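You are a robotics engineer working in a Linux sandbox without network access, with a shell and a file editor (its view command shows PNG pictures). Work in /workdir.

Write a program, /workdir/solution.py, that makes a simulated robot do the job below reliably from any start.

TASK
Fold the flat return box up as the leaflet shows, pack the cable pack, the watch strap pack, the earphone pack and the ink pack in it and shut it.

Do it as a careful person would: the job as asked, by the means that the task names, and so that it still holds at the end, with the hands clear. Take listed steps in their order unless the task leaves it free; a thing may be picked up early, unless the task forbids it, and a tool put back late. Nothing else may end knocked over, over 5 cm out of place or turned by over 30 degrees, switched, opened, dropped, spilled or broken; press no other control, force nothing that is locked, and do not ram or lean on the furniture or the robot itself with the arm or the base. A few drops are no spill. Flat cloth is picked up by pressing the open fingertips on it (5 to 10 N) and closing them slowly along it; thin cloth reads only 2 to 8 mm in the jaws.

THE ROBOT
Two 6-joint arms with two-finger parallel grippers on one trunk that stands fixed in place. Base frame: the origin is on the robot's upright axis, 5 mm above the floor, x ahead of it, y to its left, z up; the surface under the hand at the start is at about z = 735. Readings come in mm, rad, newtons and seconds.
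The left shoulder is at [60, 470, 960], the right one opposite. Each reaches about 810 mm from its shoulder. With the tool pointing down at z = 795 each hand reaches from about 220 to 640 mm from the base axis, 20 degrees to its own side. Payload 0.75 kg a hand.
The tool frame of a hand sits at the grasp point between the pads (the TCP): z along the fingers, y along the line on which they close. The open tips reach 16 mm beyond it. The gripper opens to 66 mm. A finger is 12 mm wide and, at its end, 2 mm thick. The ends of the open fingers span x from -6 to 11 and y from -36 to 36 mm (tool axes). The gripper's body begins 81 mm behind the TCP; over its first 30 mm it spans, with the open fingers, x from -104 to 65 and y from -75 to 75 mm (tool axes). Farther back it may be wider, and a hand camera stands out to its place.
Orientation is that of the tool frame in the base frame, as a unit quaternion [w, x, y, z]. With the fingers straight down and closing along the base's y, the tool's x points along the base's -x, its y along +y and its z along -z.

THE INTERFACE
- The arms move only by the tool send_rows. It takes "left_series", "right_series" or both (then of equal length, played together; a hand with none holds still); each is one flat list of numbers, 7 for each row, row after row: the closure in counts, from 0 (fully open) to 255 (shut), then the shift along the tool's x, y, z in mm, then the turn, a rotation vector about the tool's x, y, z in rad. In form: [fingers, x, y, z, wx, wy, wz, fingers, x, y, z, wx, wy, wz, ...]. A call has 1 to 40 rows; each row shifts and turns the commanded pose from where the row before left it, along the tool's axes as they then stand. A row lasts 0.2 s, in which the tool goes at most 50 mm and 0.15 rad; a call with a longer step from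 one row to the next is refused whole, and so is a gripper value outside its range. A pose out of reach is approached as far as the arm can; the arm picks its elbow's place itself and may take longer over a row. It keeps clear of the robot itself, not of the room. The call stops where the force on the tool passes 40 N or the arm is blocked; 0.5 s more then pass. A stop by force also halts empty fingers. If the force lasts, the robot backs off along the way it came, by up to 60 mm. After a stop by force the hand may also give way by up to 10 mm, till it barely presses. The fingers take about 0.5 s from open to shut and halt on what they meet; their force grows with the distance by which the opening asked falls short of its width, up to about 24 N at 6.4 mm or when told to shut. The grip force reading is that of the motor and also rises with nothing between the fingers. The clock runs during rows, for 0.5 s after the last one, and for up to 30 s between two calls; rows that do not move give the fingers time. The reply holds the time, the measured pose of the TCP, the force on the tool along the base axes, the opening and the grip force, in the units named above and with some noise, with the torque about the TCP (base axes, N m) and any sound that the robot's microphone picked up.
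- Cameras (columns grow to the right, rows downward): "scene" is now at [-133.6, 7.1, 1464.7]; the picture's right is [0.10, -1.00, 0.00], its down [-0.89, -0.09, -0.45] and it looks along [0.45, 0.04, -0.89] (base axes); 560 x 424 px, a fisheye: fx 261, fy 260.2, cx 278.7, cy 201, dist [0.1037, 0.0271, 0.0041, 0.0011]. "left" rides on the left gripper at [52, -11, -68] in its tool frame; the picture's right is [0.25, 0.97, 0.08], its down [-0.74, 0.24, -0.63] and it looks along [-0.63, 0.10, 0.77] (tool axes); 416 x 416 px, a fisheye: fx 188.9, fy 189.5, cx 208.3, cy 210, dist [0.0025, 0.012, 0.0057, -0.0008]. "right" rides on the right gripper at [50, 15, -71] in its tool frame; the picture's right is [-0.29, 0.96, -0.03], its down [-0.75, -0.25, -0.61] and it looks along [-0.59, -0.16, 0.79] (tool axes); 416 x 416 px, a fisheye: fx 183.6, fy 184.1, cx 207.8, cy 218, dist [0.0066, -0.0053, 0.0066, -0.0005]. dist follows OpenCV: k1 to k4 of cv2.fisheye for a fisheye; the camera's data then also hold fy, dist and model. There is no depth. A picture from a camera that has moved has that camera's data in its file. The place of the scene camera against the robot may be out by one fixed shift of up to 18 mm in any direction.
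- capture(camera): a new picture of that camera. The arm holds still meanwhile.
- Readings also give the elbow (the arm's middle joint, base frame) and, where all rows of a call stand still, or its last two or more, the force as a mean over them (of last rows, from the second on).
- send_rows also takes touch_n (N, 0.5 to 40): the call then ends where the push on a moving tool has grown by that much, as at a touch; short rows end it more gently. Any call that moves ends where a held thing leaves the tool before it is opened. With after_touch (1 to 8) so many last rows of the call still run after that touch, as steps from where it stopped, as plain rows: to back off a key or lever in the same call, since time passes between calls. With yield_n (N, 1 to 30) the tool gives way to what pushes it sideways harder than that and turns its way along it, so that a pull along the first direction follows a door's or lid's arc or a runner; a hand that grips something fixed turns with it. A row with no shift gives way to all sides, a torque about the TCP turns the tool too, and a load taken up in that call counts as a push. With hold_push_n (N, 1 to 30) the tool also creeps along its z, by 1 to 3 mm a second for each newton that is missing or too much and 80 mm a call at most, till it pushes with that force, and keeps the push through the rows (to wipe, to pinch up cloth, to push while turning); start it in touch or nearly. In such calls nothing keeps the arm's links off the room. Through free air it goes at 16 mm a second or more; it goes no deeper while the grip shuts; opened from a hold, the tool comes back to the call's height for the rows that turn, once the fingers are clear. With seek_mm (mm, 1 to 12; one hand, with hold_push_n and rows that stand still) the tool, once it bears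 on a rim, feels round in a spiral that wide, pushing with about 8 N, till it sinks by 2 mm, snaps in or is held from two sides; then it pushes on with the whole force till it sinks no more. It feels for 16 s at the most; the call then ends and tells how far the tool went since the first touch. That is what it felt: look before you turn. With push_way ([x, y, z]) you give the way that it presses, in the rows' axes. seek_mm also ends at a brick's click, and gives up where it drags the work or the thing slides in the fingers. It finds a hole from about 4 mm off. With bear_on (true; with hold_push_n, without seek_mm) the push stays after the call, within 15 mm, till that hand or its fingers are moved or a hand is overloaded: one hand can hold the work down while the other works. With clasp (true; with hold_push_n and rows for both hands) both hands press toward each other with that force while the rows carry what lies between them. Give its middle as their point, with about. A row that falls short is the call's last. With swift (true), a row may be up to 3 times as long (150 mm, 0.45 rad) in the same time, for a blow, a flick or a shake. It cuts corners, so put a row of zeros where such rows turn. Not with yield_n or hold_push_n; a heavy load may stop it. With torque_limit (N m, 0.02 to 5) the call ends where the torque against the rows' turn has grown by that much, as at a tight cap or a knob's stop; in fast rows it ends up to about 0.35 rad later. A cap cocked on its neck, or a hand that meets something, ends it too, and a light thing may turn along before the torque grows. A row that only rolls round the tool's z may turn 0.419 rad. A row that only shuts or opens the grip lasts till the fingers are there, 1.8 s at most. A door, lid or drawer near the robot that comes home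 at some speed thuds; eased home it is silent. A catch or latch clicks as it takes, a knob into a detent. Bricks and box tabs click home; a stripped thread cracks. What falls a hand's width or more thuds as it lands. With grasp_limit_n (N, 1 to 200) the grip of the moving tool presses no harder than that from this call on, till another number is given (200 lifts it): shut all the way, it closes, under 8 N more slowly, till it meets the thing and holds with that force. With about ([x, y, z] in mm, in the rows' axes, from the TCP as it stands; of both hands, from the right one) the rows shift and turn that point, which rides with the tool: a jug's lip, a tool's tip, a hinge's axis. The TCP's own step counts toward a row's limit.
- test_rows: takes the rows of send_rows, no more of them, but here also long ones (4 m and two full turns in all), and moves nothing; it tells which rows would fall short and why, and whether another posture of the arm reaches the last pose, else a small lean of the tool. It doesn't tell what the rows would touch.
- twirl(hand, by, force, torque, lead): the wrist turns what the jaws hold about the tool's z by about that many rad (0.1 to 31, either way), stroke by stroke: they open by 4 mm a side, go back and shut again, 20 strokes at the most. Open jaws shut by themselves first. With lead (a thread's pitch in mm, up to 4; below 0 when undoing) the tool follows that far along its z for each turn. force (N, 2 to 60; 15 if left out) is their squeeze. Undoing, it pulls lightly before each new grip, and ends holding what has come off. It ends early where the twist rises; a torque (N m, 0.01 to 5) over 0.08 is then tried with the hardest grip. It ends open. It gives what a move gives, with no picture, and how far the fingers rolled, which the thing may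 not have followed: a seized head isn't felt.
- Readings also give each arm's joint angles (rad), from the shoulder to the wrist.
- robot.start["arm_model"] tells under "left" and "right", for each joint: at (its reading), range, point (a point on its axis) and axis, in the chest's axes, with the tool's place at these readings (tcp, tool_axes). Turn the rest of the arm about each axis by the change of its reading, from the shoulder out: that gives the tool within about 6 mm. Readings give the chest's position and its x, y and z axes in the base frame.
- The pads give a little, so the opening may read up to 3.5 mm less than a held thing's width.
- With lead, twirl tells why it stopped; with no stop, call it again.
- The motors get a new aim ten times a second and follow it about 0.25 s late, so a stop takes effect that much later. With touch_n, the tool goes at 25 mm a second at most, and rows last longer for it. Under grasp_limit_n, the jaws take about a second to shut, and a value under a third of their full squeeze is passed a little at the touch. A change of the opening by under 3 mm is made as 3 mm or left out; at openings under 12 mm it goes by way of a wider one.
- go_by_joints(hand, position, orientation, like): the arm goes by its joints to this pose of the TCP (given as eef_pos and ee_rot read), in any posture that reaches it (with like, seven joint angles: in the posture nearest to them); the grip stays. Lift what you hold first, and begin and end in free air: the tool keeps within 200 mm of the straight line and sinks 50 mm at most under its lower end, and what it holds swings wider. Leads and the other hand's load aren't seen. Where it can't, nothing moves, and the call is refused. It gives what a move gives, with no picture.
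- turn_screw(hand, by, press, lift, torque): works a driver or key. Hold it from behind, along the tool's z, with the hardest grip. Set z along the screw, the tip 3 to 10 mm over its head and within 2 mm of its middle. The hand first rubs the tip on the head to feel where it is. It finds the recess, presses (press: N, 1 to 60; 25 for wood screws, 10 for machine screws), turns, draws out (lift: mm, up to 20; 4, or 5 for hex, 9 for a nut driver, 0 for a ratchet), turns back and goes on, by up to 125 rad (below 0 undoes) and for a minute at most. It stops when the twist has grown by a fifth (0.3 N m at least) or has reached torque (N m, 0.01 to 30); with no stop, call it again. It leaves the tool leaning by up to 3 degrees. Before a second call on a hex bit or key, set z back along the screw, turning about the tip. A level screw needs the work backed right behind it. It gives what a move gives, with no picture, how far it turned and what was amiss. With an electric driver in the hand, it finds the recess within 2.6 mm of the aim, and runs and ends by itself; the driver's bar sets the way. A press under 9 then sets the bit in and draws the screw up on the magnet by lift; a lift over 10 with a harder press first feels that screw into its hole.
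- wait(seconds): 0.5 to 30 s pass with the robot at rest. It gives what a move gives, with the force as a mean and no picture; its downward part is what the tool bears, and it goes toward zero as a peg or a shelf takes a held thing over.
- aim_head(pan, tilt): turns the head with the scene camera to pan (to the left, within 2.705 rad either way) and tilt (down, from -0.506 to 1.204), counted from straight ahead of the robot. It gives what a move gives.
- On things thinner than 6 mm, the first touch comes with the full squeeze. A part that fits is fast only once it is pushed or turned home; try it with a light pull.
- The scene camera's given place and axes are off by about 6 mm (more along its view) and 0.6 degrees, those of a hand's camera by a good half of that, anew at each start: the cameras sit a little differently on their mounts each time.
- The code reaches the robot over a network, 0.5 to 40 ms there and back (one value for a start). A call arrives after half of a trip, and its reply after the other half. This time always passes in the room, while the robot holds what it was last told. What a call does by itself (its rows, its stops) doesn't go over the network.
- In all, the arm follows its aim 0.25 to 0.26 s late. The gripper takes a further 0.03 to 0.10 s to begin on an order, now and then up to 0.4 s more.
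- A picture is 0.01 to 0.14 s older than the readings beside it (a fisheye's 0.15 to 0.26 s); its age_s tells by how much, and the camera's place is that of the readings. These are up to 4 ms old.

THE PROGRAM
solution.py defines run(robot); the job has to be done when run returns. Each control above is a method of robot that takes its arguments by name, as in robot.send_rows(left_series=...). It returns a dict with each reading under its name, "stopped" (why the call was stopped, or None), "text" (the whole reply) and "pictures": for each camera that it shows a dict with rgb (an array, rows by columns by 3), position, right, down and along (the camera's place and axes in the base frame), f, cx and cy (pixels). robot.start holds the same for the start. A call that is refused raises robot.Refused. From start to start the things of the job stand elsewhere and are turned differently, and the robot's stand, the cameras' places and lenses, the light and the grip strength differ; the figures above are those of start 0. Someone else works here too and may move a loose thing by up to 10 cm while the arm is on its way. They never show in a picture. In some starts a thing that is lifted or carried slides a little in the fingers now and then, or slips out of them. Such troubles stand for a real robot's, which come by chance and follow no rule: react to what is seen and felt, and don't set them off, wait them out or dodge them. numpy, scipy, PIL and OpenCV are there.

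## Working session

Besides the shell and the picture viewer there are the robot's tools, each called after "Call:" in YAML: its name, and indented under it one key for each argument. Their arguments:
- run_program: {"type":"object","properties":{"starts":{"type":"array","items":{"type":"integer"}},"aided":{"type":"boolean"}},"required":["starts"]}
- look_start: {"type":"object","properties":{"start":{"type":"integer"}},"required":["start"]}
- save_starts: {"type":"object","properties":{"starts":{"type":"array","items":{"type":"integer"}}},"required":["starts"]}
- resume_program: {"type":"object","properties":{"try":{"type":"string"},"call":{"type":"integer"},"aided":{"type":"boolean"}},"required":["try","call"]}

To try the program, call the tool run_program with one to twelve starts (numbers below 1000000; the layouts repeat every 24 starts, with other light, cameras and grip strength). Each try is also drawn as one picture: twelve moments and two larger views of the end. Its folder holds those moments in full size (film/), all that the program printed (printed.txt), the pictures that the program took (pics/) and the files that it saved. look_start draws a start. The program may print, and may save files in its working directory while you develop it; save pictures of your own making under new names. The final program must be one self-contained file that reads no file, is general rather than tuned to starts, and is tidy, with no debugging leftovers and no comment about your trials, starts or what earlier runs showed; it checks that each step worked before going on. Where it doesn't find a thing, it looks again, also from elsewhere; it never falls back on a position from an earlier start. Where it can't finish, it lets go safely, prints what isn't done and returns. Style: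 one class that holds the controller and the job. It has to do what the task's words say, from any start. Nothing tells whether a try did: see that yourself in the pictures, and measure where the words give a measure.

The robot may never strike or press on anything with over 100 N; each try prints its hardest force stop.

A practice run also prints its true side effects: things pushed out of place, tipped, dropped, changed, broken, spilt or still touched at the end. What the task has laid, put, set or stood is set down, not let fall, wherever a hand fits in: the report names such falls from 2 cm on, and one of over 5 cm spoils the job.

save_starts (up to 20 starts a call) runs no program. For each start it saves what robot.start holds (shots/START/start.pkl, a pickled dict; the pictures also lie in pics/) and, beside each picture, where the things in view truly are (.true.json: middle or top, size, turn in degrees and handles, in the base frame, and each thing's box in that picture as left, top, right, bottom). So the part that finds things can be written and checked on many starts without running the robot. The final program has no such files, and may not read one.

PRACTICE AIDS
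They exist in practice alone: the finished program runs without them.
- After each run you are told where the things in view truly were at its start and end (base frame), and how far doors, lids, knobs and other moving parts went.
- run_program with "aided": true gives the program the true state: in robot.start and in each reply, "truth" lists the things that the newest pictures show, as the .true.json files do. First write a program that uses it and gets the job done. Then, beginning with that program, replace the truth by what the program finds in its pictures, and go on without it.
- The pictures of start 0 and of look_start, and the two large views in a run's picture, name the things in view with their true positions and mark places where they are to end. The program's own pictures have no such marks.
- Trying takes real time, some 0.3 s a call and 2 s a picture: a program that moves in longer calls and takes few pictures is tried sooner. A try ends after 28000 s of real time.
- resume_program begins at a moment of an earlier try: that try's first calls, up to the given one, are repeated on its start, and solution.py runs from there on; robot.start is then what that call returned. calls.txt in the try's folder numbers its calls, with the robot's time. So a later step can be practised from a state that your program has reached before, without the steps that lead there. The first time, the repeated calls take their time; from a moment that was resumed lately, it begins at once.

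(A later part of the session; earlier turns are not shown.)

```bash
cd /workdir; cat src/1_arms.py
```

```text
    # ---------------------------------------------------------------- kinematics

    def measure_arms(self):
        models = self.reply["arm_model"]
        self.shoulder = {hand: np.add(models[hand]["point"][1], self.reply["chest position"]) for hand in HANDS}
        model = models[RIGHT]
        upper, fore, hand = np.diff([model["point"][i] for i in (1, 3, 5)] + [model["tcp"]], axis=0)
        self.links = norm(upper), norm(fore), norm(hand) + TIP
        self.crank = np.arccos(unit(upper)[2]) - model["at"][1]
        self.limits = np.array(model["range"])[JOINTS]

    def chain(self, hand, q):
        """Fingertip, tool axes, and a point and the axis of each joint, for an arm without errors."""
        sign = MIRROR[hand]
        plane = rotation(UP * sign * q[0])
        fore = plane @ rotation(EY * (q[1] + q[2])) @ rotation(UP * sign * q[3])
        axes = fore @ rotation(EY * q[4]) @ rotation(UP * sign * q[5])
        shoulder = self.shoulder[hand]
        elbow = shoulder + self.links[0] * plane @ vec(np.sin(q[1] + self.crank), 0, np.cos(q[1] + self.crank))
        wrist = elbow + self.links[1] * fore[:, 2]
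        return (wrist + self.links[2] * axes[:, 2], axes, np.array([shoulder, shoulder, elbow, wrist, wrist, wrist]),
                np.array([sign * UP, plane[:, 1], plane[:, 1], sign * fore[:, 2], fore[:, 1], sign * axes[:, 2]]))

    def forward(self, hand, q, errors):
        """Where the fingertips and the tool axes truly are at these joint readings."""
        tip, axes = self.chain(hand, q + errors[:6])[:2]
        tilt = rotation([*errors[9:11], 0])
        return self.shoulder[hand] + errors[6:9] + tilt @ (tip - self.shoulder[hand]), tilt @ axes

    def inverse(self, hand, aim):
        """The joint readings at which the hand truly meets an aim; out of reach, the arm is straight."""
        errors, sign = self.state[SLOTS[hand]], MIRROR[hand]
        upper, fore, length = self.links
        tilt = rotation([*errors[9:11], 0])
        axes = tilt.T @ aim.axes
        wrist = tilt.T @ (aim.tip - self.shoulder[hand] - errors[6:9]) - length * axes[:, 2]
        swing = np.arctan2(wrist[1], wrist[0])
        bend = np.arccos(np.clip((wrist @ wrist - upper ** 2 - fore ** 2) / (2 * upper * fore), -1, 1))
        pitch = np.arccos(unit(wrist)[2]) - np.arctan2(fore * np.sin(bend), upper + fore * np.cos(bend))
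        rest = (rotation(UP * swing) @ rotation(EY * (pitch + bend))).T @ axes
        return vec(sign * swing, pitch - self.crank, bend + self.crank, sign * np.arctan2(rest[1, 2], rest[0, 2]),
                   np.arccos(np.clip(rest[2, 2], -1, 1)), sign * np.arctan2(rest[2, 1], -rest[2, 0])) - errors[:6]

    def reading(self, hand):
        w, x, y, z = self.reply[f"{hand}_ee_rot"]
        axes = Rotation.from_quat([x, y, z, w]).as_matrix()
        return Aim(self.reply[f"{hand}_eef_pos"] + TIP * axes[:, 2], axes, self.gap(hand))

    def gap(self, hand):
        return self.reply[f"{hand}_finger_gap"]

    def joints(self, hand):
        """The joint readings, refined by the finer reading of the tool's place."""
        q = np.array(self.reply[f"{hand}_joint angles"])[JOINTS]
        tip, axes, points, ways = self.chain(hand, q)
        tcp = tip - TIP * axes[:, 2]
        slope = np.cross(ways, tcp - points)
        return q + np.linalg.solve(slope @ slope.T + 180 ** 2 * np.eye(6), slope @ (self.reply[f"{hand}_eef_pos"] - tcp))

    def pose(self, hand):
        return self.forward(hand, self.joints(hand), self.state[SLOTS[hand]])

    def ease(self, hand, aims):
        """How freely an arm passes through some aims; below zero it doesn't."""
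        q = np.unwrap([self.inverse(hand, aim) for aim in aims], axis=0)
        body = np.array([aim.tip + BODY @ aim.axes.T for aim in aims])
        other = self.aim[LEFT if hand == RIGHT else RIGHT]
        apart = norm(body[:, :, None] - (other.tip + BODY @ other.axes.T))
        margins = [self.limits[:, 1] - q - .03, q - self.limits[:, 0] - .03, (q[:, 2] - .45) / 2,
                   np.minimum(q[:, 4] - .25, (2.1 - np.abs(q[:, 3])) / 4),
                   (norm(body[:, -1, :2] - self.shoulder[hand][:2]) - 170) / 200,
                   np.maximum(body[..., 0] - 165, body[..., 2] - 865) / 150, (apart - 60) / 300]
        return min(.3, *(np.min(margin) for margin in margins)) - .005 * np.abs(q[:, 5]).max()

    def way_round(self, hand, aims):
        """The first of some aims, with the gripper that way round in which the arm passes them all best."""
        return max((aims[0], flipped(aims[0])), key=lambda first: self.ease(hand, aligned(aims, first)))

    # ---------------------------------------------------------------- motion

    def call(self, control, **arguments):
        reply = getattr(self.robot, control)(**arguments)
        if "time_s" in reply:
            self.reply = reply
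        return reply

    def compensate(self, hand, aim):
        """The command under which the soft joints come to rest at an aim and press with its force."""
        q = self.inverse(hand, aim)
        require(np.abs(q - self.wanted[hand]).max() < 1.2, f"the {hand} wrist would have to flip")
        tip, axes, points, ways = self.chain(hand, q)
        torque = np.cross(ways, tip - points) @ aim.force / 1000
        masses = .81 * points[2] + .6 * points[3] + .6 * (tip - 116 * axes[:, 2]) - 2.01 * points[1]
        load = 9.81e-3 * norm(masses[:2]) - torque[1]
        back, ahead = self.lead[hand] + [-FRICTION, FRICTION]
        back[1] -= max(0, .0028 * load - FRICTION[1])
        driven = q + torque / STIFFNESS
        self.way[hand] = np.clip(self.way[hand] + (driven - self.driven[hand]) / .001, -1, 1)
        self.wanted[hand], self.driven[hand], self.aim[hand] = q, driven, aim
        lead = back + (ahead - back) * (self.way[hand] + 1) / 2
        return Aim(*self.chain(hand, driven + lead)[:2], aim.gap)

    @staticmethod
    def steps_needed(start, end, step, swing):
        angle = norm(rotation_vector(start.axes.T @ end.axes))
        return int(max(norm(end.tip - start.tip) / step, angle / swing, norm(end.force - start.force) / 8.5)) + 1

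    @staticmethod
    def between(start, end, count):
        swing = rotation_vector(start.axes.T @ end.axes)
        return [Aim(start.tip + (end.tip - start.tip) * part, start.axes @ rotation(swing * part),
                    start.gap + (end.gap - start.gap) * part, start.force + (end.force - start.force) * part)
                for part in np.arange(1, count + 1) / count]

    def line(self, hand, aims, step=8):
        """A row of aims, at most `step` apart, from the hand's last aim through the given ones."""
        path = [self.aim[hand]]
        for aim in aligned(aims, path[0]):
            path += self.between(path[-1], aim, self.steps_needed(path[-1], aim, step, .11))
        return path[1:]

    def series(self, hand, commands):
        numbers = []
        for new in commands:
            old, self.command[hand] = self.command[hand], new
            shift = old.axes.T @ (new.tip - old.tip - TIP * (new.axes - old.axes)[:, 2])
            numbers += [np.clip(255 * (1 - new.gap / WIDE), 0, 255), *shift, *rotation_vector(old.axes.T @ new.axes)]
        return [float(number) for number in numbers]

    def play(self, paths, holding=False, pressing=False, **options):
        """Plays a path of aims for one hand or both.

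        Card that gives way in the jaws stops a call like a lost load, so the path is taken up again,
        unless the hand was `holding` something and is now empty. Only `pressing` may end by force.
        """
        count = max(map(len, paths.values()))
        todo = {hand: [self.compensate(hand, aim) for aim in aligned(path + path[-1:] * count, self.aim[hand])[:count]]
                for hand, path in paths.items()}
        stops = 0
        while stops < 8 and all(todo.values()):
            rows = {hand: [self.command[hand]] for hand in todo}
            for commands in zip(*todo.values()):
                pairs = list(zip(rows.values(), commands))
                parts = max(self.steps_needed(done[-1], new, 46, .148) for done, new in pairs)
                for done, new in pairs:
                    done += self.between(done[-1], new, parts)
            reply = self.call("send_rows", **options,
                              **{f"{hand}_series": self.series(hand, rows[hand][1:41]) for hand in rows})
            if not reply["stopped"]:
                todo = {hand: rows[hand][41:] for hand in rows}
                continue
            stops += 1
            row = re.search(r"in row (\d+)", reply["text"])
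            todo = {hand: done[int(row[1]) + 1 if row else 41:] or done[-1:] for hand, done in rows.items()}
            todo = {hand: todo.get(hand, [self.command[hand]] * max(map(len, todo.values()))) for hand in HANDS}
            self.command = {hand: self.reading(hand)._replace(gap=todo[hand][0].gap) for hand in HANDS}
            gave_way = "left the tool" in reply["text"]
            if not gave_way or holding and min(map(self.gap, paths)) < holding:
                for hand in paths:
                    self.wanted[hand], self.aim[hand] = self.joints(hand), Aim(*self.pose(hand), todo[hand][0].gap)
                require(pressing, "it slipped from the fingers" if gave_way else "a hand ran into something")
                return
        for hand in paths:
            require(norm(self.pose(hand)[0] - self.aim[hand].tip) < 30, f"the {hand} hand fell short of its aim")

    def go(self, hand, *aims, step=8, rest=0, **options):
        path = self.line(hand, aims, step)
        self.play({hand: path + path[-1:] * rest}, **options)

    def shifted(self, hand, shift):
        aim = self.aim[hand]
        return Aim(aim.tip + shift, aim.axes, aim.gap)

    def grip(self, hand, gap, **options):
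        self.go(hand, self.aim[hand]._replace(gap=gap), rest=1, **options)
        return self.gap(hand)

    def settle(self, hand, tolerance=1.0):
        """In free air: learns by how much the joints trail their commands, and makes up for it."""
        for _ in range(2):
            if norm(self.pose(hand)[0] - self.aim[hand].tip) < tolerance:
                return
            short = np.clip(self.wanted[hand] - self.joints(hand), -.015, .015)
            way = self.way[hand]
            self.lead[hand] += (.65 + .15 * np.outer((-1, 1), np.sign(way))) * short * (np.abs(way) > .9)
            self.lead[hand] = np.clip(self.lead[hand], -.02, .02)
            self.way[hand] = np.where(np.abs(short) > .001, np.sign(short), way)
            self.go(hand, self.aim[hand])

    def travel(self, hand, aim, height=None):
        """Rises above the box, swings across by the joints and comes straight down on an aim."""
        start = self.shifted(hand, ZERO)
        level = self.state[BOX_Z] + (height or max(90, self.box_height() + 45))
        first, last = (end._replace(tip=vec(*end.tip[:2], max(end.tip[2], level))) for end in (start, aim))
        path = self.line(hand, [start, self.shifted(hand, 4 * UP), first], 25) if start.tip[2] < level else [start]
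        q0, q1 = self.inverse(hand, first), self.inverse(hand, last)
        for q in np.linspace(q0, q1, int(np.max(np.abs(q1 - q0) / [.07, .07, .09, .1, .1, .13])) + 2)[1:]:
            tip, axes = self.forward(hand, q, self.state[SLOTS[hand]])
            path.append(Aim(vec(*tip[:2], max(tip[2], level)), axes, aim.gap))
        return path + self.between(last, aim, self.steps_needed(last, aim, 15, .11))

    def fly(self, hand, aim, *later, height=None, **options):
        """Travels to an aim, the way round that suits the later aims too."""
        first = self.way_round(hand, [aim, *later])
        require(self.ease(hand, aligned([aim, *later], first)) > -.1, f"the {hand} arm doesn't reach there")
        self.play({hand: self.travel(hand, first, height)}, **options)
        self.settle(hand)

    def park(self, *hands):
        self.play({hand: self.travel(hand, Aim(vec(*PARKED[hand]), leaning(EY), self.aim[hand].gap)) for hand in hands})

    def pause(self, seconds):
        self.call("wait", seconds=seconds)

    # ---------------------------------------------------------------- the box frame

    def origin(self):
        return self.state[BOX_X:BOX_YAW]

    def heading(self):
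        return turn(UP, self.state[BOX_YAW])

    def place(self, point):
        return self.origin() + self.heading() @ point

    def fold(self, name):
        return self.state[FOLD[name]]

    def at(self, point, axes, gap=0., finger=0, ask=None, force=ZERO):
        """An aim in the box frame: the fingertip on the tool's +y or -y side, or their middle, at a point.

        The fingers are expected to stand `gap` apart; with `ask` they are told another opening, to squeeze.
        """
        return Aim(self.place(point - axes[:, 1] * finger * gap / 2), self.heading() @ axes,
                   gap if ask is None else ask, self.heading() @ force)

    def fingertip(self, hand, side=ZERO):
        """Where the fingertip on that side is in the box frame."""
        tip, axes = self.pose(hand)
        closing = axes[:, 1] @ self.heading()
        return (tip - self.origin()) @ self.heading() + closing * np.sign(closing @ side) * self.gap(hand) / 2
```

```bash
cd /workdir; cat src/3_folding.py
```

```text
    # ---------------------------------------------------------------- ways to handle card

    def let_go(self, hand):
        """Stops pushing, opens a little and draws the fingers back."""
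        self.go(hand, Aim(*self.pose(hand), min(WIDE, self.gap(hand) + 16)), rest=1, grasp_limit_n=200, pressing=True)
        self.go(hand, self.shifted(hand, 5 * UP - 50 * self.aim[hand].axes[:, 2]), pressing=True)

    def bend(self, name, least, usual, step, tries=3, others=()):
        """Repeats a step, more boldly each time, until a fold is seen to rest at `least` or more.

        The step leaves this fold at about `usual`, and `others` holds further folds that it changes.
        """
        for attempt in range(tries):
            if self.fold(name) >= least:
                return
            expected = {name: usual, **dict(others)}
            try:
                step(attempt)
            except (RuntimeError, self.robot.Refused) as trouble:
                print(f"{name}: {trouble}")
                self.let_go(RIGHT)
                expected = {panel: self.fold(panel) for panel in expected}
            self.survey(expected, PANELS[name].hinge * (0, .5, 0))
        require(self.fold(name) >= least - 4, f"the {name} doesn't stay folded")

    def lean_away(self, point, lean):
        """Tool axes in the box frame with which the left hand leans out of the right hand's way."""
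        def ease(axes):
            return self.ease(LEFT, [self.at(point + height * UP, axes) for height in (0, 60)])

        ways = [vec(cos(angle), sin(angle), 0) @ self.heading() for angle in (90, 80, 70)]
        return max([leaning(sign * way, lean * way) for way in ways for sign in (1, -1)], key=ease)

    def hold_down(self, point, lean, push):
        """The shut left hand pins the box to the table."""
        self.park(RIGHT)
        axes = self.lean_away(point, lean)
        self.fly(LEFT, self.at(point + 10 * UP, axes), height=95)
        self.go(LEFT, self.at(point, axes), self.at(point, axes, force=-push * UP), step=4)

    def haul(self, grasp, site):
        """The aims that slide the box to a site (x, y, yaw); it is shifted before it is turned far."""
        shift, swing = vec(*site[:2], self.state[BOX_Z] + 2) - self.origin(), site[2] - self.state[BOX_YAW]
        return [Aim(self.origin() + shift * (*[min(1, 1.6 * part)] * 2, 1) + turn(UP, swing * part) @ (grasp.tip - self.origin()),
                    turn(UP, swing * part) @ grasp.axes, 0) for part in np.linspace(0, 1, 11)]

    def slide(self, site):
        """Takes the box to a site by the wall that the right hand holds."""
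        aims = self.haul(self.aim[RIGHT], site)
        self.go(RIGHT, *aims, aims[-1]._replace(tip=aims[-1].tip - 3 * UP, force=-3 * UP), step=15, holding=1)
        self.state[[BOX_X, BOX_Y, BOX_YAW]] = site

    def carry(self, site, *walls):
        """Brings the box to a site by the handiest of some walls, given as points to grip."""
        for _ in range(4):
            if norm(self.origin()[:2] - site[:2]) < 14 and abs(self.state[BOX_YAW] - site[2]) < 7:
                return
            stage = (*site[:2], self.state[BOX_YAW] + np.clip(site[2] - self.state[BOX_YAW], -125, 125))
            grasps = [self.at(wall, leaning(sign * wall * (1, 1, 0)), 32) for wall in walls for sign in (1, -1)]
            grasp = max(grasps, key=lambda aim: self.ease(RIGHT, self.haul(aim, stage)))
            try:
                self.fly(RIGHT, grasp, *self.haul(grasp, stage))
                require(self.grip(RIGHT, 0) > 1, "the wall isn't in the fingers")
                self.slide(stage)
                self.grip(RIGHT, 30)
            except (RuntimeError, self.robot.Refused) as trouble:
                print(f"moving the box: {trouble}")
                self.let_go(RIGHT)
            self.survey()
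        require(norm(self.origin()[:2] - site[:2]) < 30, "the box can't be moved")

    def pinch_up(self, hinge, out, length):
        """Starts a flat panel: one finger pins the card behind the hinge, the other rolls the panel up by its edge."""
        def outer(reach, height):
            return self.at(hinge + out * reach + UP * height, leaning(out, 6 * out), span, 1)

        def pinned(lean, push, gap, ask):
            return self.at(foot, leaning(out, lean * out), gap, -1, ask, -push * (UP + .22 * out))

        def rolled(angle, push=22, slack=0):
            edge = vec(behind + length * cos(angle), length * sin(angle) - 2.3)
            return pinned(-bearing(*edge), push, norm(edge) + slack, None if slack else squeeze - 3 * (angle > 30))

        behind, span = 9, length + 9
        foot, squeeze = hinge - out * behind + CARD * UP, span - 6
        self.fly(RIGHT, outer(length + 4, 6), rolled(24), rolled(48))
        self.go(RIGHT, outer(length + 4, .3), outer(length - 3, .3), step=3)
        foot = vec(*self.fingertip(RIGHT, -out)[:2], CARD)
        self.play({RIGHT: [pinned(4, 0, span, span)] + [pinned(2.4, push, span, span) for push in (3, 8, 14)]})
        foot[2] = self.fingertip(RIGHT, -out)[2]
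        self.play({RIGHT: [pinned(2.4, 22, span, span), pinned(2.4, 22, span - 1, squeeze)]})
        if self.gap(RIGHT) - squeeze < 3.4:
            squeeze -= 3
            self.play({RIGHT: [pinned(2.4, 22, span - 3, squeeze)]})
        foot[:2], behind = self.fingertip(RIGHT, -out)[:2], self.gap(RIGHT) - length
        self.play({RIGHT: [rolled(angle) for angle in (2, 5, 9, 13, 18, 24, 28, 32, 36, 40, 44, 48)]})
        self.play({RIGHT: [rolled(40), rolled(32), rolled(24, 22, 4), rolled(24, 10, 4), rolled(24, 0, 4)]})

    def crimp(self, hinge, out, length, start, end, push=20):
        """Overbends a panel that stands at an angle: one finger pins the card, the other closes over the panel."""
        def contact(angle, reach=length):
            return vec(behind + reach * cos(angle) + 1.5 * sin(angle), reach * sin(angle) - 1.5 * cos(angle) - 1.5)

        def lean_for(angle):
            lean = bearing(*contact(angle)) - np.degrees(np.arcsin(min(1, contact(start)[1] / norm(contact(angle)))))
            if start > 55:
                return min(38, max(lean, .6 * (angle - start)), bearing(*contact(angle, .6 * length)) if angle > 100 else 90)
            return lean if angle <= 110 else np.interp(angle, (110, 160), (lean_for(110), 46))

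        def closed(angle, force, squeeze, lift=0):
            lean, (x, z) = lean_for(angle), contact(angle)
            gap = x * cos(lean) + z * sin(lean) if angle < 90 + lean else (x * sin(angle) - z * cos(angle)) / sin(angle - lean)
            gap = min(WIDE, gap - min(0, squeeze))
            return self.at(hinge - out * behind + UP * (CARD + lift), leaning(out, -lean * out), gap, -1,
                           gap - max(0, squeeze), -force * UP)

        behind = min(46, 63 - length * cos(start) - 1.5 * sin(start))
        rest = (.62 if end > 100 else .55) * end - 5
        forth = [closed(angle, push, 2.5) for angle in np.linspace(start, end, int((end - start) / 6) + 2)]
        back = [closed(angle, .8 * push, 1) for angle in np.linspace(end, rest, int((end - rest) / 8) + 1)[1:]]
        self.fly(RIGHT, closed(start, 0, -6, 4), *forth)
        self.play({RIGHT: [closed(start, force, -6) for force in (0, 5, 12, push, push)] + forth})
        if end > 140:
            self.pause(12)
        self.play({RIGHT: back + [closed(rest, 8, -5), closed(rest, 0, -5)]})

    def swing(self, grasp, start, end, rest, opening, seconds=4):
        """Takes a panel by its faces, turns it past where it is to rest, and lets it go there.

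        `grasp(angle, gap, back)` is the aim at an angle of the panel, drawn back along the fingers.
        """
        forth = [grasp(angle, 0, 0) for angle in np.linspace(start, end, 12)]
        self.fly(RIGHT, grasp(start, opening, 38), *forth)
        self.go(RIGHT, grasp(start, opening, 0), step=10)
        require(1 < self.grip(RIGHT, 0) < 4, "the card isn't in the fingers")
        self.go(RIGHT, *forth)
        self.pause(seconds)
        require(self.gap(RIGHT) > 1, "the card slipped from the fingers")
        self.go(RIGHT, *[grasp(angle, 0, 0) for angle in np.linspace(end, rest, 5)])
        self.grip(RIGHT, 28)
        self.go(RIGHT, grasp(rest, 28, 60), step=20)

    # ---------------------------------------------------------------- folding

    def fold_side(self, side):
        name, out = f"{side} side", MIRROR[side] * EX
        panel = out * SIDE_X, out, 45
        self.bend(name, 12, 20, lambda attempt: self.pinch_up(*panel), 6)
        self.bend(name, 34, 43, lambda attempt: self.crimp(*panel, self.fold(name), 86))
        self.bend(name, 58, 72, lambda attempt: self.crimp(*panel, self.fold(name), 135))
        self.bend(name, 82, 88, lambda attempt: self.crimp(*panel, min(70, self.fold(name)), 150 + 6 * attempt),
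                  others={f"{side} front ear": -10, f"{side} back ear": -10})

    def drag(self, shift):
        """Draws the flat blank over the table under the open fingertips."""
        start = self.at(vec(0, 40, 2.5), leaning(EY), WIDE)
        end = start._replace(tip=start.tip + shift)
        self.fly(RIGHT, start._replace(tip=start.tip + 8 * UP), end)
        self.go(RIGHT, start, *[aim._replace(force=5 * unit(shift) - 12 * UP) for aim in (start, end)], end, step=6)
        self.survey()

    def fold_sides(self):
        def handiness(side, shift=ZERO):
            out = MIRROR[side] * EX
            aims = [self.at(out * reach + shift @ self.heading(), leaning(out, out * lean), 54, -1)
                    for reach, lean in ((78, 6), (78, -20), (78, -40), (45, -38))]
            return self.ease(RIGHT, aligned(aims, self.way_round(RIGHT, aims)))

        if max(map(handiness, HANDS)) < .1:
            self.drag(vec(*DRAG_SITE, self.state[BOX_Z]) - self.origin())
        first, second = sorted(HANDS, key=handiness, reverse=True)
        self.fold_side(first)
        self.carry(SIDES_SITE, vec(MIRROR[first] * 87, 0, 25))
        self.fold_side(second)

    def fold_ear(self, side, end):
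        def grasp(angle, gap, back):
            wall = self.fold(f"{side} side")
            up, way = rising(wall, out), cos(angle) * ahead + sin(angle) * rising(wall + 90, out)
            point = out * SIDE_X + ahead * EAR_Y + CARD / 2 * UP + up * (30 + back) + way * (40 if end == "front" else 37)
            return self.at(point, tool(-up, np.cross(up, way)), gap)

        name, out = f"{side} {end} ear", MIRROR[side] * EX
        ahead = PANELS[name].out
        self.bend(name, 83, 89, lambda attempt: self.swing(grasp, self.fold(name), 153 + 7 * attempt, 90, 40, 5))

    def raise_front_wall(self):
        """Slips a finger under the lifted inner wall, takes the front wall behind it by its faces and turns it up."""
        def under(y, z, lean, gap=22):
            return self.at(vec(0, y, z), leaning(-EY, -lean * EY), gap, 1)

        def raised(angle, gap=0, back=0, push=0):
            return self.at(beyond(-EY, (38 + back, angle)), leaning(-EY, (angle - 90) * EY), gap, force=-push * UP)

        deep = [under(-144, 15, 52), under(-142, 25, 62), under(-108, 25, 62), under(-108, 27, 62, 6)]
        forth = [raised(angle, push=3) for angle in (40, 55, 70, 85)]
        self.fly(RIGHT, under(-171, 6, 45, 32), *deep, *forth)
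        self.go(RIGHT, under(-166, 3, 45, 32), under(-146, 3, 45, 28), *deep, step=5)
        require(self.grip(RIGHT, 0) > 1, "the card isn't in the fingers")
        self.go(RIGHT, *forth, raised(65), raised(45), step=6)
        self.grip(RIGHT, 28)
        self.go(RIGHT, raised(45, 28, 72), step=15)

    def bend_inner_wall(self):
        def grasp(angle, gap, back):
            wall, top = self.fold("front wall"), self.fold("front wall") + self.fold("wall top")
            return self.at(beyond(-EY, (WALL, wall), (WALL_TOP, top), (18 + back, top + angle)),
                           leaning(-EY, (top + angle - 90) * EY), gap)

        self.swing(grasp, self.fold("inner wall"), 90, 45, 36, 1)

    def roll_inner_wall(self):
        """One finger pushes the inner wall over the front wall and down; then both squeeze the two together."""
        def pushed(wall, top, inner, slack=None, reach=30, clear=1.5):
            point = beyond(-EY, (WALL, wall), (WALL_TOP, wall + top), (reach, inner), (-clear, inner + 90))
            gap = np.clip((inner - 90) / 2, 0, 36) if slack is None else point[1] + 70.5 + slack
            return self.at(point, leaning(-EY, -np.clip(115 - inner, 0, 45) * EY), gap, -1)

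        wall, top = self.fold("front wall"), self.fold("wall top")
        inner = wall + top + self.fold("inner wall")
        over = [pushed(angle, 8, angle + max(min(62, 45 + angle / 4), inner - wall), clear=2.5) for angle in np.linspace(wall + 7, 90, 7)]
        down = [pushed(90, *stage) for stage in ((10, 180, 12), (12, 195, 10), (15, 210, 7), (20, 222, 3), (30, 235, 0),
                                                 (45, 247, -2), (65, 258, -3), (90, 270, -4))]
        self.fly(RIGHT, pushed(wall, top, inner, reach=70, clear=8), *over, *down)
        self.go(RIGHT, pushed(wall, top, inner, clear=8), *over, step=5)
        self.go(RIGHT, *down, step=2.5)
        self.grip(RIGHT, 0)
        self.go(RIGHT, *[self.at(vec(0, -65.7, height), leaning(EY), 12) for height in (21, 12)], step=3, rest=1)
        require(6.5 < self.grip(RIGHT, 0) < 10.5, "the inner wall doesn't lie against the front wall")

    def press_tabs_home(self):
        """The left hand presses on the double wall while the right lets go of it, so that its tabs snap in."""
        def pressed(x, height, push=0):
            return self.at(vec(x, -64, height), leaning(EX, -45 * EX), force=-push * UP)

        self.fly(LEFT, pressed(-110, 75), pressed(-70, 45))
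        self.go(LEFT, pressed(-70, 58))
        self.settle(LEFT)
        self.go(LEFT, pressed(-70, 48), pressed(-70, 45, 12), pressed(-70, 43, 22), step=4, rest=1)
        self.grip(RIGHT, 24)
        self.go(LEFT, pressed(-70, 42, 27), pressing=True)
        self.pause(6)
        self.grip(RIGHT, 0)
        self.go(LEFT, pressed(-70, 48), pressed(-70, 56), pressed(-110, 80))
        self.park(LEFT)
        self.grip(RIGHT, 30)

    def fold_front(self):
        def lock(attempt):
            if attempt:
                self.park(LEFT)
                if self.fold("wall top") > 20:
                    self.survey({"front wall": 52, "wall top": 33, "inner wall": 74})
                self.carry(FRONT_SITE, *sides)
                self.hold_down(vec(-20, 140, 2.5), 42, 16)
                self.survey()
            self.roll_inner_wall()
            self.park(LEFT)
            self.slide(LATCH_SITE)
            self.press_tabs_home()

        sides = vec(87, 0, 25), vec(-87, 0, 25)
        self.carry(FRONT_SITE, *sides)
        self.hold_down(vec(-20, 140, 2.5), 42, 16)
        self.survey()
        for side in HANDS:
            self.fold_ear(side, "front")
        self.bend("inner wall", 8, 16, lambda attempt: self.pinch_up(-117.5 * EY, -EY, 46.5), 6)
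        self.bend("front wall", 28, 42, lambda attempt: self.raise_front_wall(), others={"inner wall": 9})
        self.bend("inner wall", 30, 44, lambda attempt: self.bend_inner_wall(), others={"front wall": 42})
        self.bend("front wall", 83, 90, lock, others={"wall top": 80, "inner wall": 100})

    def raise_back_wall(self, end):
        """Tips the box by its front wall onto its back wall, which stays flat on the table with the lid."""
        def tipped(angle, gap=0, push=0):
            tilt = turn(EX, -angle)
            return self.at(beyond(EY) + tilt @ (vec(0, -65.7, 14) - beyond(EY)), tilt @ leaning(EY), gap, force=-push * UP)

        forth = [tipped(angle, 0, 2) for angle in np.linspace(0, end, 9)]
        self.fly(RIGHT, tipped(0, 36), *forth)
        require(self.grip(RIGHT, 0) > 6, "the front wall isn't in the fingers")
        self.go(RIGHT, *forth, step=12, holding=4)
        self.pause(8)
        self.go(RIGHT, *map(tipped, np.linspace(end, 0, 9)), step=14, holding=4)
        self.grip(RIGHT, 30)

    def fold_wing(self, side):
        """Bends a wing up in the fingers, then squeezes it flat onto the lid so that it springs back square."""
        def frame(reach):
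            wall, lid = self.fold("back wall"), self.fold("lid")
            return lid_point(wall, lid, reach) + out * LID_X, rising(wall + lid), rising(wall + lid + 90)

        def grasp(angle, gap, back):
            hinge, up, inward = frame(94)
            way = out * cos(angle) + inward * sin(angle)
            fingers = up * cos(12) + way * sin(12)
            return self.at(hinge + 25 * way + back * fingers, tool(-fingers, np.cross(up, way)), gap)

        def squeezed(angle, sunk=0, back=0, ask=None):
            hinge, up, inward = frame(91)
            lean = 45
            for _ in range(5):
                under = vec(-22, -1.5 - 6 * cos(lean))
                span = vec(30 * cos(angle) + 1.5 * sin(angle) + 6 * sin(lean), 30 * sin(angle) - 1.5 * cos(angle) - 6 * cos(lean)) - under
                lean = min(90, bearing(*span))
            return self.at(hinge + out * under[0] + inward * (under[1] - sunk) + up * back,
                           tool(-up, out * cos(lean) + inward * sin(lean)), norm(span), -1, ask)

        def squeeze(attempt):
            forth = [squeezed(angle, -5) for angle in np.linspace(45, 175, 10)]
            self.fly(RIGHT, squeezed(30, 8, 85), *forth)
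            self.go(RIGHT, squeezed(30, 8), step=15)
            self.go(RIGHT, *forth, squeezed(175, -5, ask=0), step=5, rest=3 + 15 * attempt)
            self.go(RIGHT, *map(squeezed, range(160, 59, -20)), squeezed(50, 8), step=6)
            self.go(RIGHT, squeezed(50, 8, 90), step=20)

        name, out = f"{side} wing", MIRROR[side] * EX
        self.bend(name, 40, 60, lambda attempt: self.swing(grasp, self.fold(name), 118, 66, 46))
        self.bend(name, 83, 90, squeeze)

    def fold_flap(self):
        """The flap has to keep some spring, for only its rub on the front wall keeps the lid shut."""
        def grasp(angle, gap, back):
            wall, lid = np.interp(angle, (70, 125), (self.fold("back wall"), 25)), self.fold("lid")
            way = rising(wall + lid + angle)
            return self.at(lid_point(wall, lid, LID) + (20 + back) * way, tool(-way, np.cross(EX, way)), gap)

        self.bend("flap", 55, 70, lambda attempt: self.swing(grasp, self.fold("flap"), 125, 70, 50))

    def fold_back(self):
        front = vec(0, -65.7, 48)
        self.carry(BACK_SITE, vec(0, -65.7, 25))
        self.hold_down(front, 45, 16)
        self.survey()
        for side in HANDS:
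            self.fold_ear(side, "back")
        self.park(LEFT)
        self.bend("back wall", 30, 39, lambda attempt: self.raise_back_wall(86))
        self.hold_down(front, 45, 16)
        self.survey(focus=100 * EY)
        for side in HANDS:
            self.fold_wing(side)
        self.fold_flap()
        self.park(LEFT)
```

```bash
cd /workdir; cat src/2_sight.py; cat src/4_packing.py src/5_job.py
```

```text
    # ---------------------------------------------------------------- the box in the pictures

    def trace_outlines(self):
        """Points along each panel's edges, their outward normals, and a map of the flat blank."""
        points, normals, owners, inner = [], [], [], []
        self.flat = np.zeros((len(NAMES), 1200, 600), np.uint8)
        for index, panel in enumerate(PANELS.values()):
            cv2.fillPoly(self.flat[index], [np.int32(np.round((panel.outline + (150, 300)) * 2))], 1)
            for a, b in zip(panel.outline, np.roll(panel.outline, -1, 0)):
                count = int(norm(b - a) / 5) + 1
                points += [vec(*(a + (b - a) * k / count), 0) for k in range(count)]
                normals += [unit(vec(b[1] - a[1], a[0] - b[0], 0))] * count
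                owners += [index] * count
                inner += [k > 0 for k in range(count)]
        self.edge, self.outward, self.owner, self.mid_edge = map(np.array, (points, normals, owners, inner))
        self.moved_by = np.eye(len(NAMES), dtype=bool)
        for index, name in enumerate(NAMES[1:], 1):
            self.moved_by[index] |= self.moved_by[NAMES.index(PANELS[name].parent)]

    @staticmethod
    def frames(state):
        """For each panel, the turn and shift that take it from the flat blank to where it is."""
        turns, shifts = [turn(UP, state[BOX_YAW])], [state[BOX_X:BOX_YAW]]
        for name, slot in FOLD.items():
            parent, hinge, out, _ = PANELS[name]
            fold, index = turn(vec(out[1], -out[0], 0), state[slot]), NAMES.index(parent)
            turns.append(turns[index] @ fold)
            shifts.append(shifts[index] + turns[index] @ (hinge - fold @ hinge))
        return np.array(turns), np.array(shifts)

    def outline(self, state, offset):
        turns, shifts = self.frames(state)
        return np.einsum("nij,nj->ni", turns[self.owner], self.edge + offset) + shifts[self.owner]

    def box_height(self):
        return self.outline(self.state, CARD * UP)[:, 2].max() - self.state[BOX_Z]

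    def capture(self, camera):
        """A picture, with its pixels sorted into card, table and neither."""
        picture = dict(self.call("capture", camera=camera)["pictures"][camera], camera=camera)
        left, _, right = np.linalg.svd(np.c_[picture["right"], picture["down"], picture["along"]])
        picture["mount"] = np.array(picture["position"]), left @ right
        if camera != SCENE:
            picture["joints"] = self.joints(camera)
            tip, axes = self.chain(camera, picture["joints"])[:2]
            picture["mount"] = axes.T @ (picture["position"] - tip), axes.T @ left @ right
        return self.sort_pixels(picture)

    def sort_pixels(self, picture):
        """Card is warmer than the table; a camera's first picture of the flat blank shows by how much."""
        red, green, blue = cv2.split(cv2.GaussianBlur(picture["rgb"].astype(np.float32), (0, 0), .7) + 3)
        warmth, yellow = np.log(red / green), np.log(green / blue)
        if picture["camera"] not in self.hues:
            pixels = self.pixels(picture, self.origin() + grid(220, 8), self.state)
            warm, gold, light = (sample(image, pixels) for image in (warmth, yellow, green))
            lit = light > .6 * np.percentile(light, 90)
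            card = warm > np.percentile(warm[lit], (8, 92)) @ (.2, .8)
            table = warm < np.percentile(warm[lit], (8, 92)) @ (.7, .3)
            self.hues[picture["camera"]] = [np.median(v) for v in (warm[lit & table], warm[lit & card], gold[lit & card])]
        table_warmth, card_warmth, card_yellow = self.hues[picture["camera"]]
        share = (warmth - table_warmth) / (card_warmth - table_warmth)
        light = np.median(np.append(green[(share < .33) & (green > 55)], 100))
        picture["table"] = np.float32((share < .33) & (green > .33 * light))
        picture["card"] = np.float32((share > .75) & (share < 1.6) & (yellow > card_yellow - .12) & (red > 22))
        picture["tableness"] = (green - red * np.exp(-card_warmth)) / (light * (1 - np.exp(table_warmth - card_warmth)))
        picture.update(warmth=warmth - card_warmth, yellow=yellow - card_yellow, light=green / light)
        return picture

    def camera(self, picture, state):
        """Where a picture was truly taken from, and the camera's axes."""
        errors = state[SLOTS[picture["camera"]]]
        place, axes = picture["mount"][0] + errors[-6:-3], rotation(errors[-3:]) @ picture["mount"][1]
        if picture["camera"] == SCENE:
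            return place, axes
        tip, tool_axes = self.forward(picture["camera"], picture["joints"], errors)
        return tip + tool_axes @ place, tool_axes @ axes

    def pixels(self, picture, points, state):
        place, axes = self.camera(picture, state)
        return project(picture, (points - place) @ axes)

    def silhouette(self, picture, state):
        corners = np.int32(8 * self.pixels(picture, self.outline(state, CARD / 2 * UP), state).clip(-2000, 2000))
        mask = np.zeros(picture["card"].shape, np.uint8)
        for index in range(len(NAMES)):
            cv2.fillPoly(mask, [corners[self.owner == index]], 1, shift=3)
        return mask

    def overlap(self, pictures, state):
        """Card less table under the box's silhouette; a pixel of the scene covers more than one of a hand."""
        return sum((picture["card"] - picture["table"])[self.silhouette(picture, state) > 0].sum()
                   / (4 if picture["camera"] == SCENE else 12) for picture in pictures)

    def hidden(self, place, points, state):
        """Whether the sight lines through some points meet the box."""
        hit = np.zeros(len(points), bool)
        for flat, axes, shift in zip(self.flat, *self.frames(state)):
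            eye, rays = (place - shift) @ axes, (points - place) @ axes
            for level in (0, CARD / 2, CARD):
                reach = (level - eye[2]) / (rays[:, 2] + 1e-9)
                x, y = np.int32(np.clip((eye[:2] + rays[:, :2] * reach[:, None] + (150, 300)) * 2 + .5, 0, (599, 1199))).T
                hit |= (flat[y, x] > 0) & (reach > 0)
        return hit

    def contour(self, picture, state):
        """The edge points on the silhouette: their panels, places, pixels, outward ways and slopes."""
        place, axes = self.camera(picture, state)
        turns = self.frames(state)[0][self.owner]
        middle = self.outline(state, CARD / 2 * UP)
        outward = np.einsum("nij,nj->ni", turns, self.outward)
        across = unit(np.cross(np.cross(turns[:, :, 2], outward), middle - place))
        across *= np.sign(np.sum(across * outward, 1))[:, None]
        points = middle + CARD / 2 * turns[:, :, 2] * np.sign(np.sum(across * turns[:, :, 2], 1))[:, None]
        pixel_size = norm(points - place)[:, None] / picture["f"]
        keep = self.mid_edge & (unit(points - place) @ axes[:, 2] > .35)
        for clearance in (.7 + 0 * pixel_size, 3 * pixel_size):
            keep[keep] = ~self.hidden(place, (points + across * clearance)[keep], state)
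        points, across = points[keep], across[keep]
        pixels = project(picture, (points - place) @ axes)
        along = project(picture, (points + np.cross(across, unit(points - place)) - place) @ axes) - pixels
        ways = unit(along[:, ::-1] * (1, -1))
        scale = np.sum((project(picture, (points + across - place) @ axes) - pixels) * ways, 1)[:, None]
        return self.owner[keep], points, pixels, ways * np.sign(scale), across * np.abs(scale)

    @staticmethod
    def find_edges(picture, pixels, ways, reach):
        """How far out from each pixel card gives way to table, and where it does so at all."""
        offsets = np.arange(-reach - 2.5, reach + 2.6, .5)
        lines = pixels[:, None] + offsets[:, None] * ways[:, None]
        card, table, level = (sample(picture[kind], lines) for kind in ("card", "table", "tableness"))
        rise = (level[:, 7:-3] - level[:, 3:-7]) * (card[:, :-10] > .5) * (table[:, 10:] > .5)
        best = np.argmax(rise / (1 + (offsets[5:-5] / reach) ** 2), 1)
        rows = np.arange(len(pixels))
        weights = np.diff(level[rows[:, None], best[:, None] + np.arange(11)]).clip(1e-4) ** 2
        return offsets[best] + weights @ (np.arange(10) / 2 + .25) / weights.sum(1), rise[rows, best] > .12

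    def sightings(self, picture, state, reach):
        """Misses of the silhouette in pixels, and their slopes by the state and by the camera's pose."""
        owners, points, pixels, ways, slopes = self.contour(picture, state)
        misses, found = self.find_edges(picture, pixels, ways, reach)
        owners, points, slopes = owners[found], points[found], slopes[found]
        place, axes = self.camera(picture, state)
        by_camera = -np.c_[slopes, np.cross(points - place, slopes)]
        by_state = np.zeros((len(points), len(state)))
        for slot in range(len(state))[SLOTS[picture["camera"]]]:
            new_place, new_axes = self.camera(picture, state + 1e-5 * np.eye(len(state))[slot])
            by_state[:, slot] = by_camera @ np.r_[new_place - place, rotation_vector(new_axes @ axes.T)] / 1e-5
        by_state[:, BOX_X:BOX_YAW] = slopes
        for index, (panel, axes, shift) in enumerate(zip(PANELS.values(), *self.frames(state))):
            axis = axes @ np.cross(panel.out, UP) if panel.parent else UP
            swing = np.cross(points - shift - axes @ panel.hinge, slopes) @ np.radians(axis)
            by_state[:, BOX_YAW + index] = swing * self.moved_by[owners, index]
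        return misses[found], by_state, by_camera * [.3, .3, .3, .0015, .0015, .0015]

    def refine(self, pictures, state):
        """An iterated Kalman update by the silhouette's edges; each picture's pose may be off a little."""
        size, extra = len(state), 6 * len(pictures)
        prior = np.eye(size + extra)
        prior[:size, :size] = np.linalg.inv(self.doubt)
        for reach in (12, 8, 5, 3, 3):
            misses, slopes = [], []
            for index, picture in enumerate(pictures):
                miss, by_state, by_pose = self.sightings(picture, state, reach)
                misses.append(miss)
                slopes.append(np.c_[by_state, np.kron(np.eye(len(pictures))[index], by_pose)])
            misses, slopes = np.concatenate(misses), np.concatenate(slopes)
            pull = prior @ np.r_[self.state - state, np.zeros(extra)]
            step = np.zeros(size + extra)
            for tolerance in .5 + .4 * reach * .65 ** np.arange(9):
                weighted = slopes.T / (1 + ((misses - slopes @ step) / tolerance) ** 2) ** 2 / .8 ** 2
                step = np.linalg.solve(prior + weighted @ slopes, pull + weighted @ misses)
            state = state + step[:size]
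        return state, np.linalg.inv(prior + weighted @ slopes)[:size, :size]

    def agreement(self, pictures, state):
        """How many points of the silhouette the pictures confirm, and how many they contradict."""
        confirmed = contradicted = 0
        for picture in pictures:
            pixels, ways = self.contour(picture, state)[2:4]
            misses, found = self.find_edges(picture, pixels, ways, 3)
            confirmed += np.sum(found & (np.abs(misses) < 1.5))
            inside, outside = pixels - 3 * ways, pixels + 3 * ways
            covered = sample(np.float32(self.silhouette(picture, state)), pixels - 5 * ways) > .9
            contradicted += np.sum(covered & (sample(picture["table"], inside) > .5)
                                   | (sample(picture["card"], outside) > .5))
        return confirmed, contradicted

    def search(self, picture):
        """The place and turn, anywhere on the table, at which the box fits a picture best."""
        places = vec(*TABLE, self.state[BOX_Z]) + grid(520, 5)
        evidence = sample(picture["card"] - picture["table"], self.pixels(picture, places, self.state))
        around = self.pixels(picture, self.origin() + grid(320, 5), self.state)
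        found = []
        for yaw in range(-268, 92, 4):
            state = self.state.copy()
            state[BOX_YAW] = yaw
            shadow = sample(np.float32(self.silhouette(picture, state)), around)
            fit = cv2.filter2D(evidence, -1, shadow, borderType=cv2.BORDER_CONSTANT)
            state[BOX_X:BOX_YAW] = places.reshape(-1, 3)[fit.argmax()]
            found.append((fit.max(), state))
        return max(found, key=lambda pair: pair[0])[1]

    def update(self, pictures, state, spreads):
        """Fits the estimate to pictures, and keeps the fit if they bear it out."""
        state, doubt = self.refine(pictures, climb(lambda trial: self.overlap(pictures, trial), state, spreads))
        confirmed, contradicted = self.agreement(pictures, state)
        if confirmed < 25 + 3 * contradicted:
            return False
        self.state, self.doubt = state, doubt
        return True

    def viewpoint(self, station, heading, pitch, bank=0):
        """The aim that puts a hand's camera at a station; at a pitch of 45 its free view is straight down."""
        ahead, left = vec(cos(heading), sin(heading), 0), vec(-sin(heading), cos(heading), 0)
        axes = leaning(left, ahead * pitch + left * bank)
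        return Aim(station - axes @ CAMERA, axes, WIDE)

    def within_reach(self, hand, point, radius):
        out = (point - self.shoulder[hand]) * (1, 1, 0)
        return point - unit(out) * max(0, norm(out) - radius)

    def overlook(self, hand, target, distance):
        """Moves a hand, as little as may be, to where its camera looks down on a target."""
        def score(aim):
            return min(.12, self.ease(hand, [aim])) - .02 * norm(self.inverse(hand, aim) - self.wanted[hand])

        stations = {heading: target + distance * vec(-.3 * cos(heading), -.3 * sin(heading), 1) for heading in range(0, 360, 15)}
        aims = [self.viewpoint(self.within_reach(hand, station, 560), heading, 25) for heading, station in stations.items()]
        self.play({hand: self.travel(hand, max(aims, key=score))})

    def find_box(self):
        self.call("aim_head", pan=-.3, tilt=1.0)
        self.park(*HANDS)
        self.state[BOX_X:BOX_Z] = TABLE
        for _ in range(3):
            picture = self.capture(SCENE)
            self.state = self.search(picture)
            if self.update([picture], self.state, DRIFT):
                return
        raise RuntimeError("the flat box isn't to be seen")

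    def calibrate(self, hand):
        """Finds an arm's errors from pictures of the flat blank in many postures."""
        under = self.within_reach(hand, self.place(20 * EY), 430 if hand == RIGHT else 520)
        outline = self.outline(self.state, ZERO)
        aims = []
        for heading in range(0, 360, 10):
            station = under + (215 + 25 * cos(13 * heading)) * UP
            aim = self.viewpoint(station, heading, 18 + 20 * sin(11 * heading), 22 * cos(7 * heading))
            in_view = unit(outline - station) @ aim.axes @ vec(-sin(45), 0, cos(45)) > cos(48)
            if in_view.mean() > .5 and self.ease(hand, [aim]) > .07:
                aims.append(aim)
        require(len(aims) >= 4, f"the {hand} camera gets no view of the box")
        aims.sort(key=lambda aim: self.inverse(hand, aim)[5])
        fitted = 0
        for index in np.unique(np.linspace(0, len(aims) - 1, 10).round().astype(int)):
            self.play({hand: self.travel(hand, aims[index])})
            fitted += self.update([self.capture(hand)], self.state, DRIFT)
        require(fitted >= 4, f"the {hand} camera doesn't find the box")
        self.park(hand)
        self.update([self.capture(SCENE)], self.state, {})

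    def scan(self, pictures, state, names):
        """The state with each of some folds at the angle, of all that it can have, that fits best."""
        for slot in map(FOLD.get, names):
            trials = [state + change * np.eye(len(state))[slot] for change in range(-136, 137, 8)
                      if -50 < state[slot] + change < 125]
            state = max(trials, key=lambda trial: self.overlap(pictures, trial) - norm(trial - state) / 8)
        return state

    def survey(self, folds=(), focus=ZERO):
        """Finds the box and its folds anew; `folds` holds the angles expected of those just worked on."""
        spreads = dict(DRIFT)
        for name, angle in dict(folds).items():
            self.state[FOLD[name]], spreads[FOLD[name]] = angle, 12
        for slot in (*DRIFT, *FOLD.values()):
            self.doubt[slot, slot] += spreads.get(slot, 1.5 if abs(self.state[slot]) > 5 else .3) ** 2
        for attempt in range(3):
            self.overlook(RIGHT, self.place(focus), 150 + max(45, self.box_height()) + 60 * attempt)
            pictures = [self.capture(RIGHT)]
            if self.update(pictures, self.scan(pictures, self.state, folds), spreads):
                return
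            self.park(RIGHT)
            pictures.append(self.capture(SCENE))
            spreads.update({slot: 12 for slot in FOLD.values() if attempt})
            for slot in spreads:
                self.doubt[slot, slot] += 30 ** 2
            if self.update(pictures, self.scan(pictures, self.search(pictures[1]), FOLD if attempt else folds), spreads):
                return
        raise RuntimeError("the box isn't to be made out")

    # ---------------------------------------------------------------- the tray and the packs in the pictures

    def find_tray(self):
        """The tray as a rectangle: the one along which the table darkens most."""
        def contrast(inside, outside):
            inside, outside = (sample(shade, self.pixels(picture, points, self.state)) for points in (inside, outside))
            return 300 * (outside - inside).mean(-1)

        self.park(*HANDS)
        picture = self.capture(SCENE)
        shade = np.log(picture["light"].clip(.45, .95))
        places = vec(400, 60, 0) + grid(240, 12)[8:-8].reshape(-1, 1, 3)
        found = []
        for yaw in range(0, 180, 5):
            tray = vec(0, 0, self.state[BOX_Z] + TRAY_HEIGHT / 2, yaw, *TRAY)
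            scores = contrast(places + border(tray, -12), places + border(tray, 14))
            tray[:3] += places[scores.argmax(), 0]
            found.append((scores.max(), tray))
        tray = max(found, key=lambda pair: pair[0])[1]
        for margin in (8, 4):
            tray = climb(lambda trial: contrast(border(trial, -margin), border(trial, margin)), tray,
                         {0: 6, 1: 6, 3: 3, 4: 10, 5: 10})
        require(contrast(border(tray, -5), border(tray, 5)) > 50, "the tray isn't to be seen")
        return tray, picture

    @staticmethod
    def coloured(picture, pack):
        """How much of a pack's colour each pixel has."""
        colour = np.dstack([picture["warmth"], picture["yellow"]]) - GREY
        share = colour @ pack.colour / norm(pack.colour) ** 2
        return share * (norm(colour - share[..., None] * pack.colour) < .1 + .22 * share)

    def spot(self, picture, pack, around, reach):
        """Roughly where a pack is: the patch of its size that has most of its colour."""
        places = vec(*around[:2], self.state[BOX_Z] + 14) + grid(reach + 60, 3)
        share = np.float32(sample(self.coloured(picture, pack), self.pixels(picture, places, self.state)).clip(.3, .8))
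        wide = cv2.dilate(cv2.morphologyEx(share, cv2.MORPH_OPEN, np.ones((25, 25))), np.ones((15, 15)))
        patch = (cv2.GaussianBlur(share, (0, 0), 3) - cv2.GaussianBlur(share, (0, 0), 14) - wide)[20:-20, 20:-20]
        return places[20:-20, 20:-20].reshape(-1, 3)[patch.argmax()]

    def footprint(self, picture, pack, around, reach):
        """The pack near a place, as a rectangle: what shows its colour both at its foot and at its top."""
        share = self.coloured(picture, pack)
        places = vec(*around[:2], self.state[BOX_Z]) + grid(reach, 1)
        levels = [self.pixels(picture, places + height * UP, self.state) for height in (4, 19)]
        label = (share > -.15) & (picture["light"] > 1.35)
        strong, whole = (np.min([sample(np.float32(mask), pixels) for pixels in levels], 0) > .5
                         for mask in (share > .5, cv2.morphologyEx(np.uint8((share > .5) | label), cv2.MORPH_CLOSE, np.ones((5, 5)))))
        found = []
        for contour in cv2.findContours(np.uint8(whole), cv2.RETR_EXTERNAL, cv2.CHAIN_APPROX_NONE)[0]:
            inside = cv2.morphologyEx(cv2.fillPoly(np.zeros(whole.shape, np.uint8), [contour], 1), cv2.MORPH_OPEN, np.ones((3, 3)))
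            if np.sum(strong * inside) > 40:
                (x, y), size, yaw = cv2.minAreaRect(np.float32(places[inside > 0][:, :2]))
                found.append(vec(x, y, self.state[BOX_Z], yaw + 90 * (size[0] > size[1]), *sorted(size)))
        found = [block for block in found if norm(block[4:] - pack.size) < 22]
        return min(found, key=lambda block: norm(block[4:] - pack.size), default=None)

    # ---------------------------------------------------------------- packing

    def move_tray(self, goal, tolerance):
        """The left hand slides the tray by its rim until its middle is at a goal."""
        for attempt in range(4):
            tray, picture = self.find_tray()
            shift = vec(*goal[:2], tray[2]) - tray[:3]
            if norm(shift) < tolerance:
                return tray
            require(attempt < 3, "the tray can't be moved")
            packs = np.array([self.spot(picture, pack, tray, 130) for pack in PACKS])
            swing = turn(UP, np.clip(wrap(goal[3] - tray[3], 180), -40, 40))
            options = []
            for point, outside in zip(border(tray, -3), np.repeat([turn(UP, tray[3] + 90 * k) @ EX for k in range(4)], 9, 0)):
                grasp = Aim(vec(*point[:2], self.state[BOX_Z] + TRAY_FLOOR + 2), leaning(outside), 30)
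                aims = [grasp, Aim(tray[:3] + shift + swing @ (grasp.tip - tray[:3]), swing @ grasp.axes, 0)]
                options.append((min(55, norm(packs - point).min()) - .2 * norm(np.cross(point - tray[:3], unit(shift)))
                                + 400 * min(.08, self.ease(LEFT, aligned(aims, self.way_round(LEFT, aims)))), aims))
            grasp, end = max(options, key=lambda option: option[0])[1]
            self.fly(LEFT, grasp._replace(tip=grasp.tip + 22 * UP), end)
            self.go(LEFT, grasp, step=6, pressing=True)
            if self.grip(LEFT, 0) > .8:
                self.go(LEFT, end, step=10, holding=.8, pressing=True)
            self.let_go(LEFT)

    def make_room(self, tray):
        """Slides the tray out of the box's way, to where the left hand reaches all of it."""
        corners = border(tray, 0, (-.5,))
        shift = vec(min(0, max(325 - tray[0], 470 - corners[:, 0].max())), max(0, RELAY[1] + 42 - corners[:, 1].min()))
        if shift[1] > 5 or norm(corners[:, :2] - self.shoulder[LEFT][:2]).max() > 615:
            self.move_tray(tray + np.r_[shift, np.zeros(4)], 8)

    # ---------------------------------------------------------------- the job

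    def prepare(self):
        self.find_box()
        for hand in HANDS:
            self.calibrate(hand)
        self.tray = self.find_tray()[0]
        self.make_room(self.tray)
        self.park(LEFT)
        self.survey()
```

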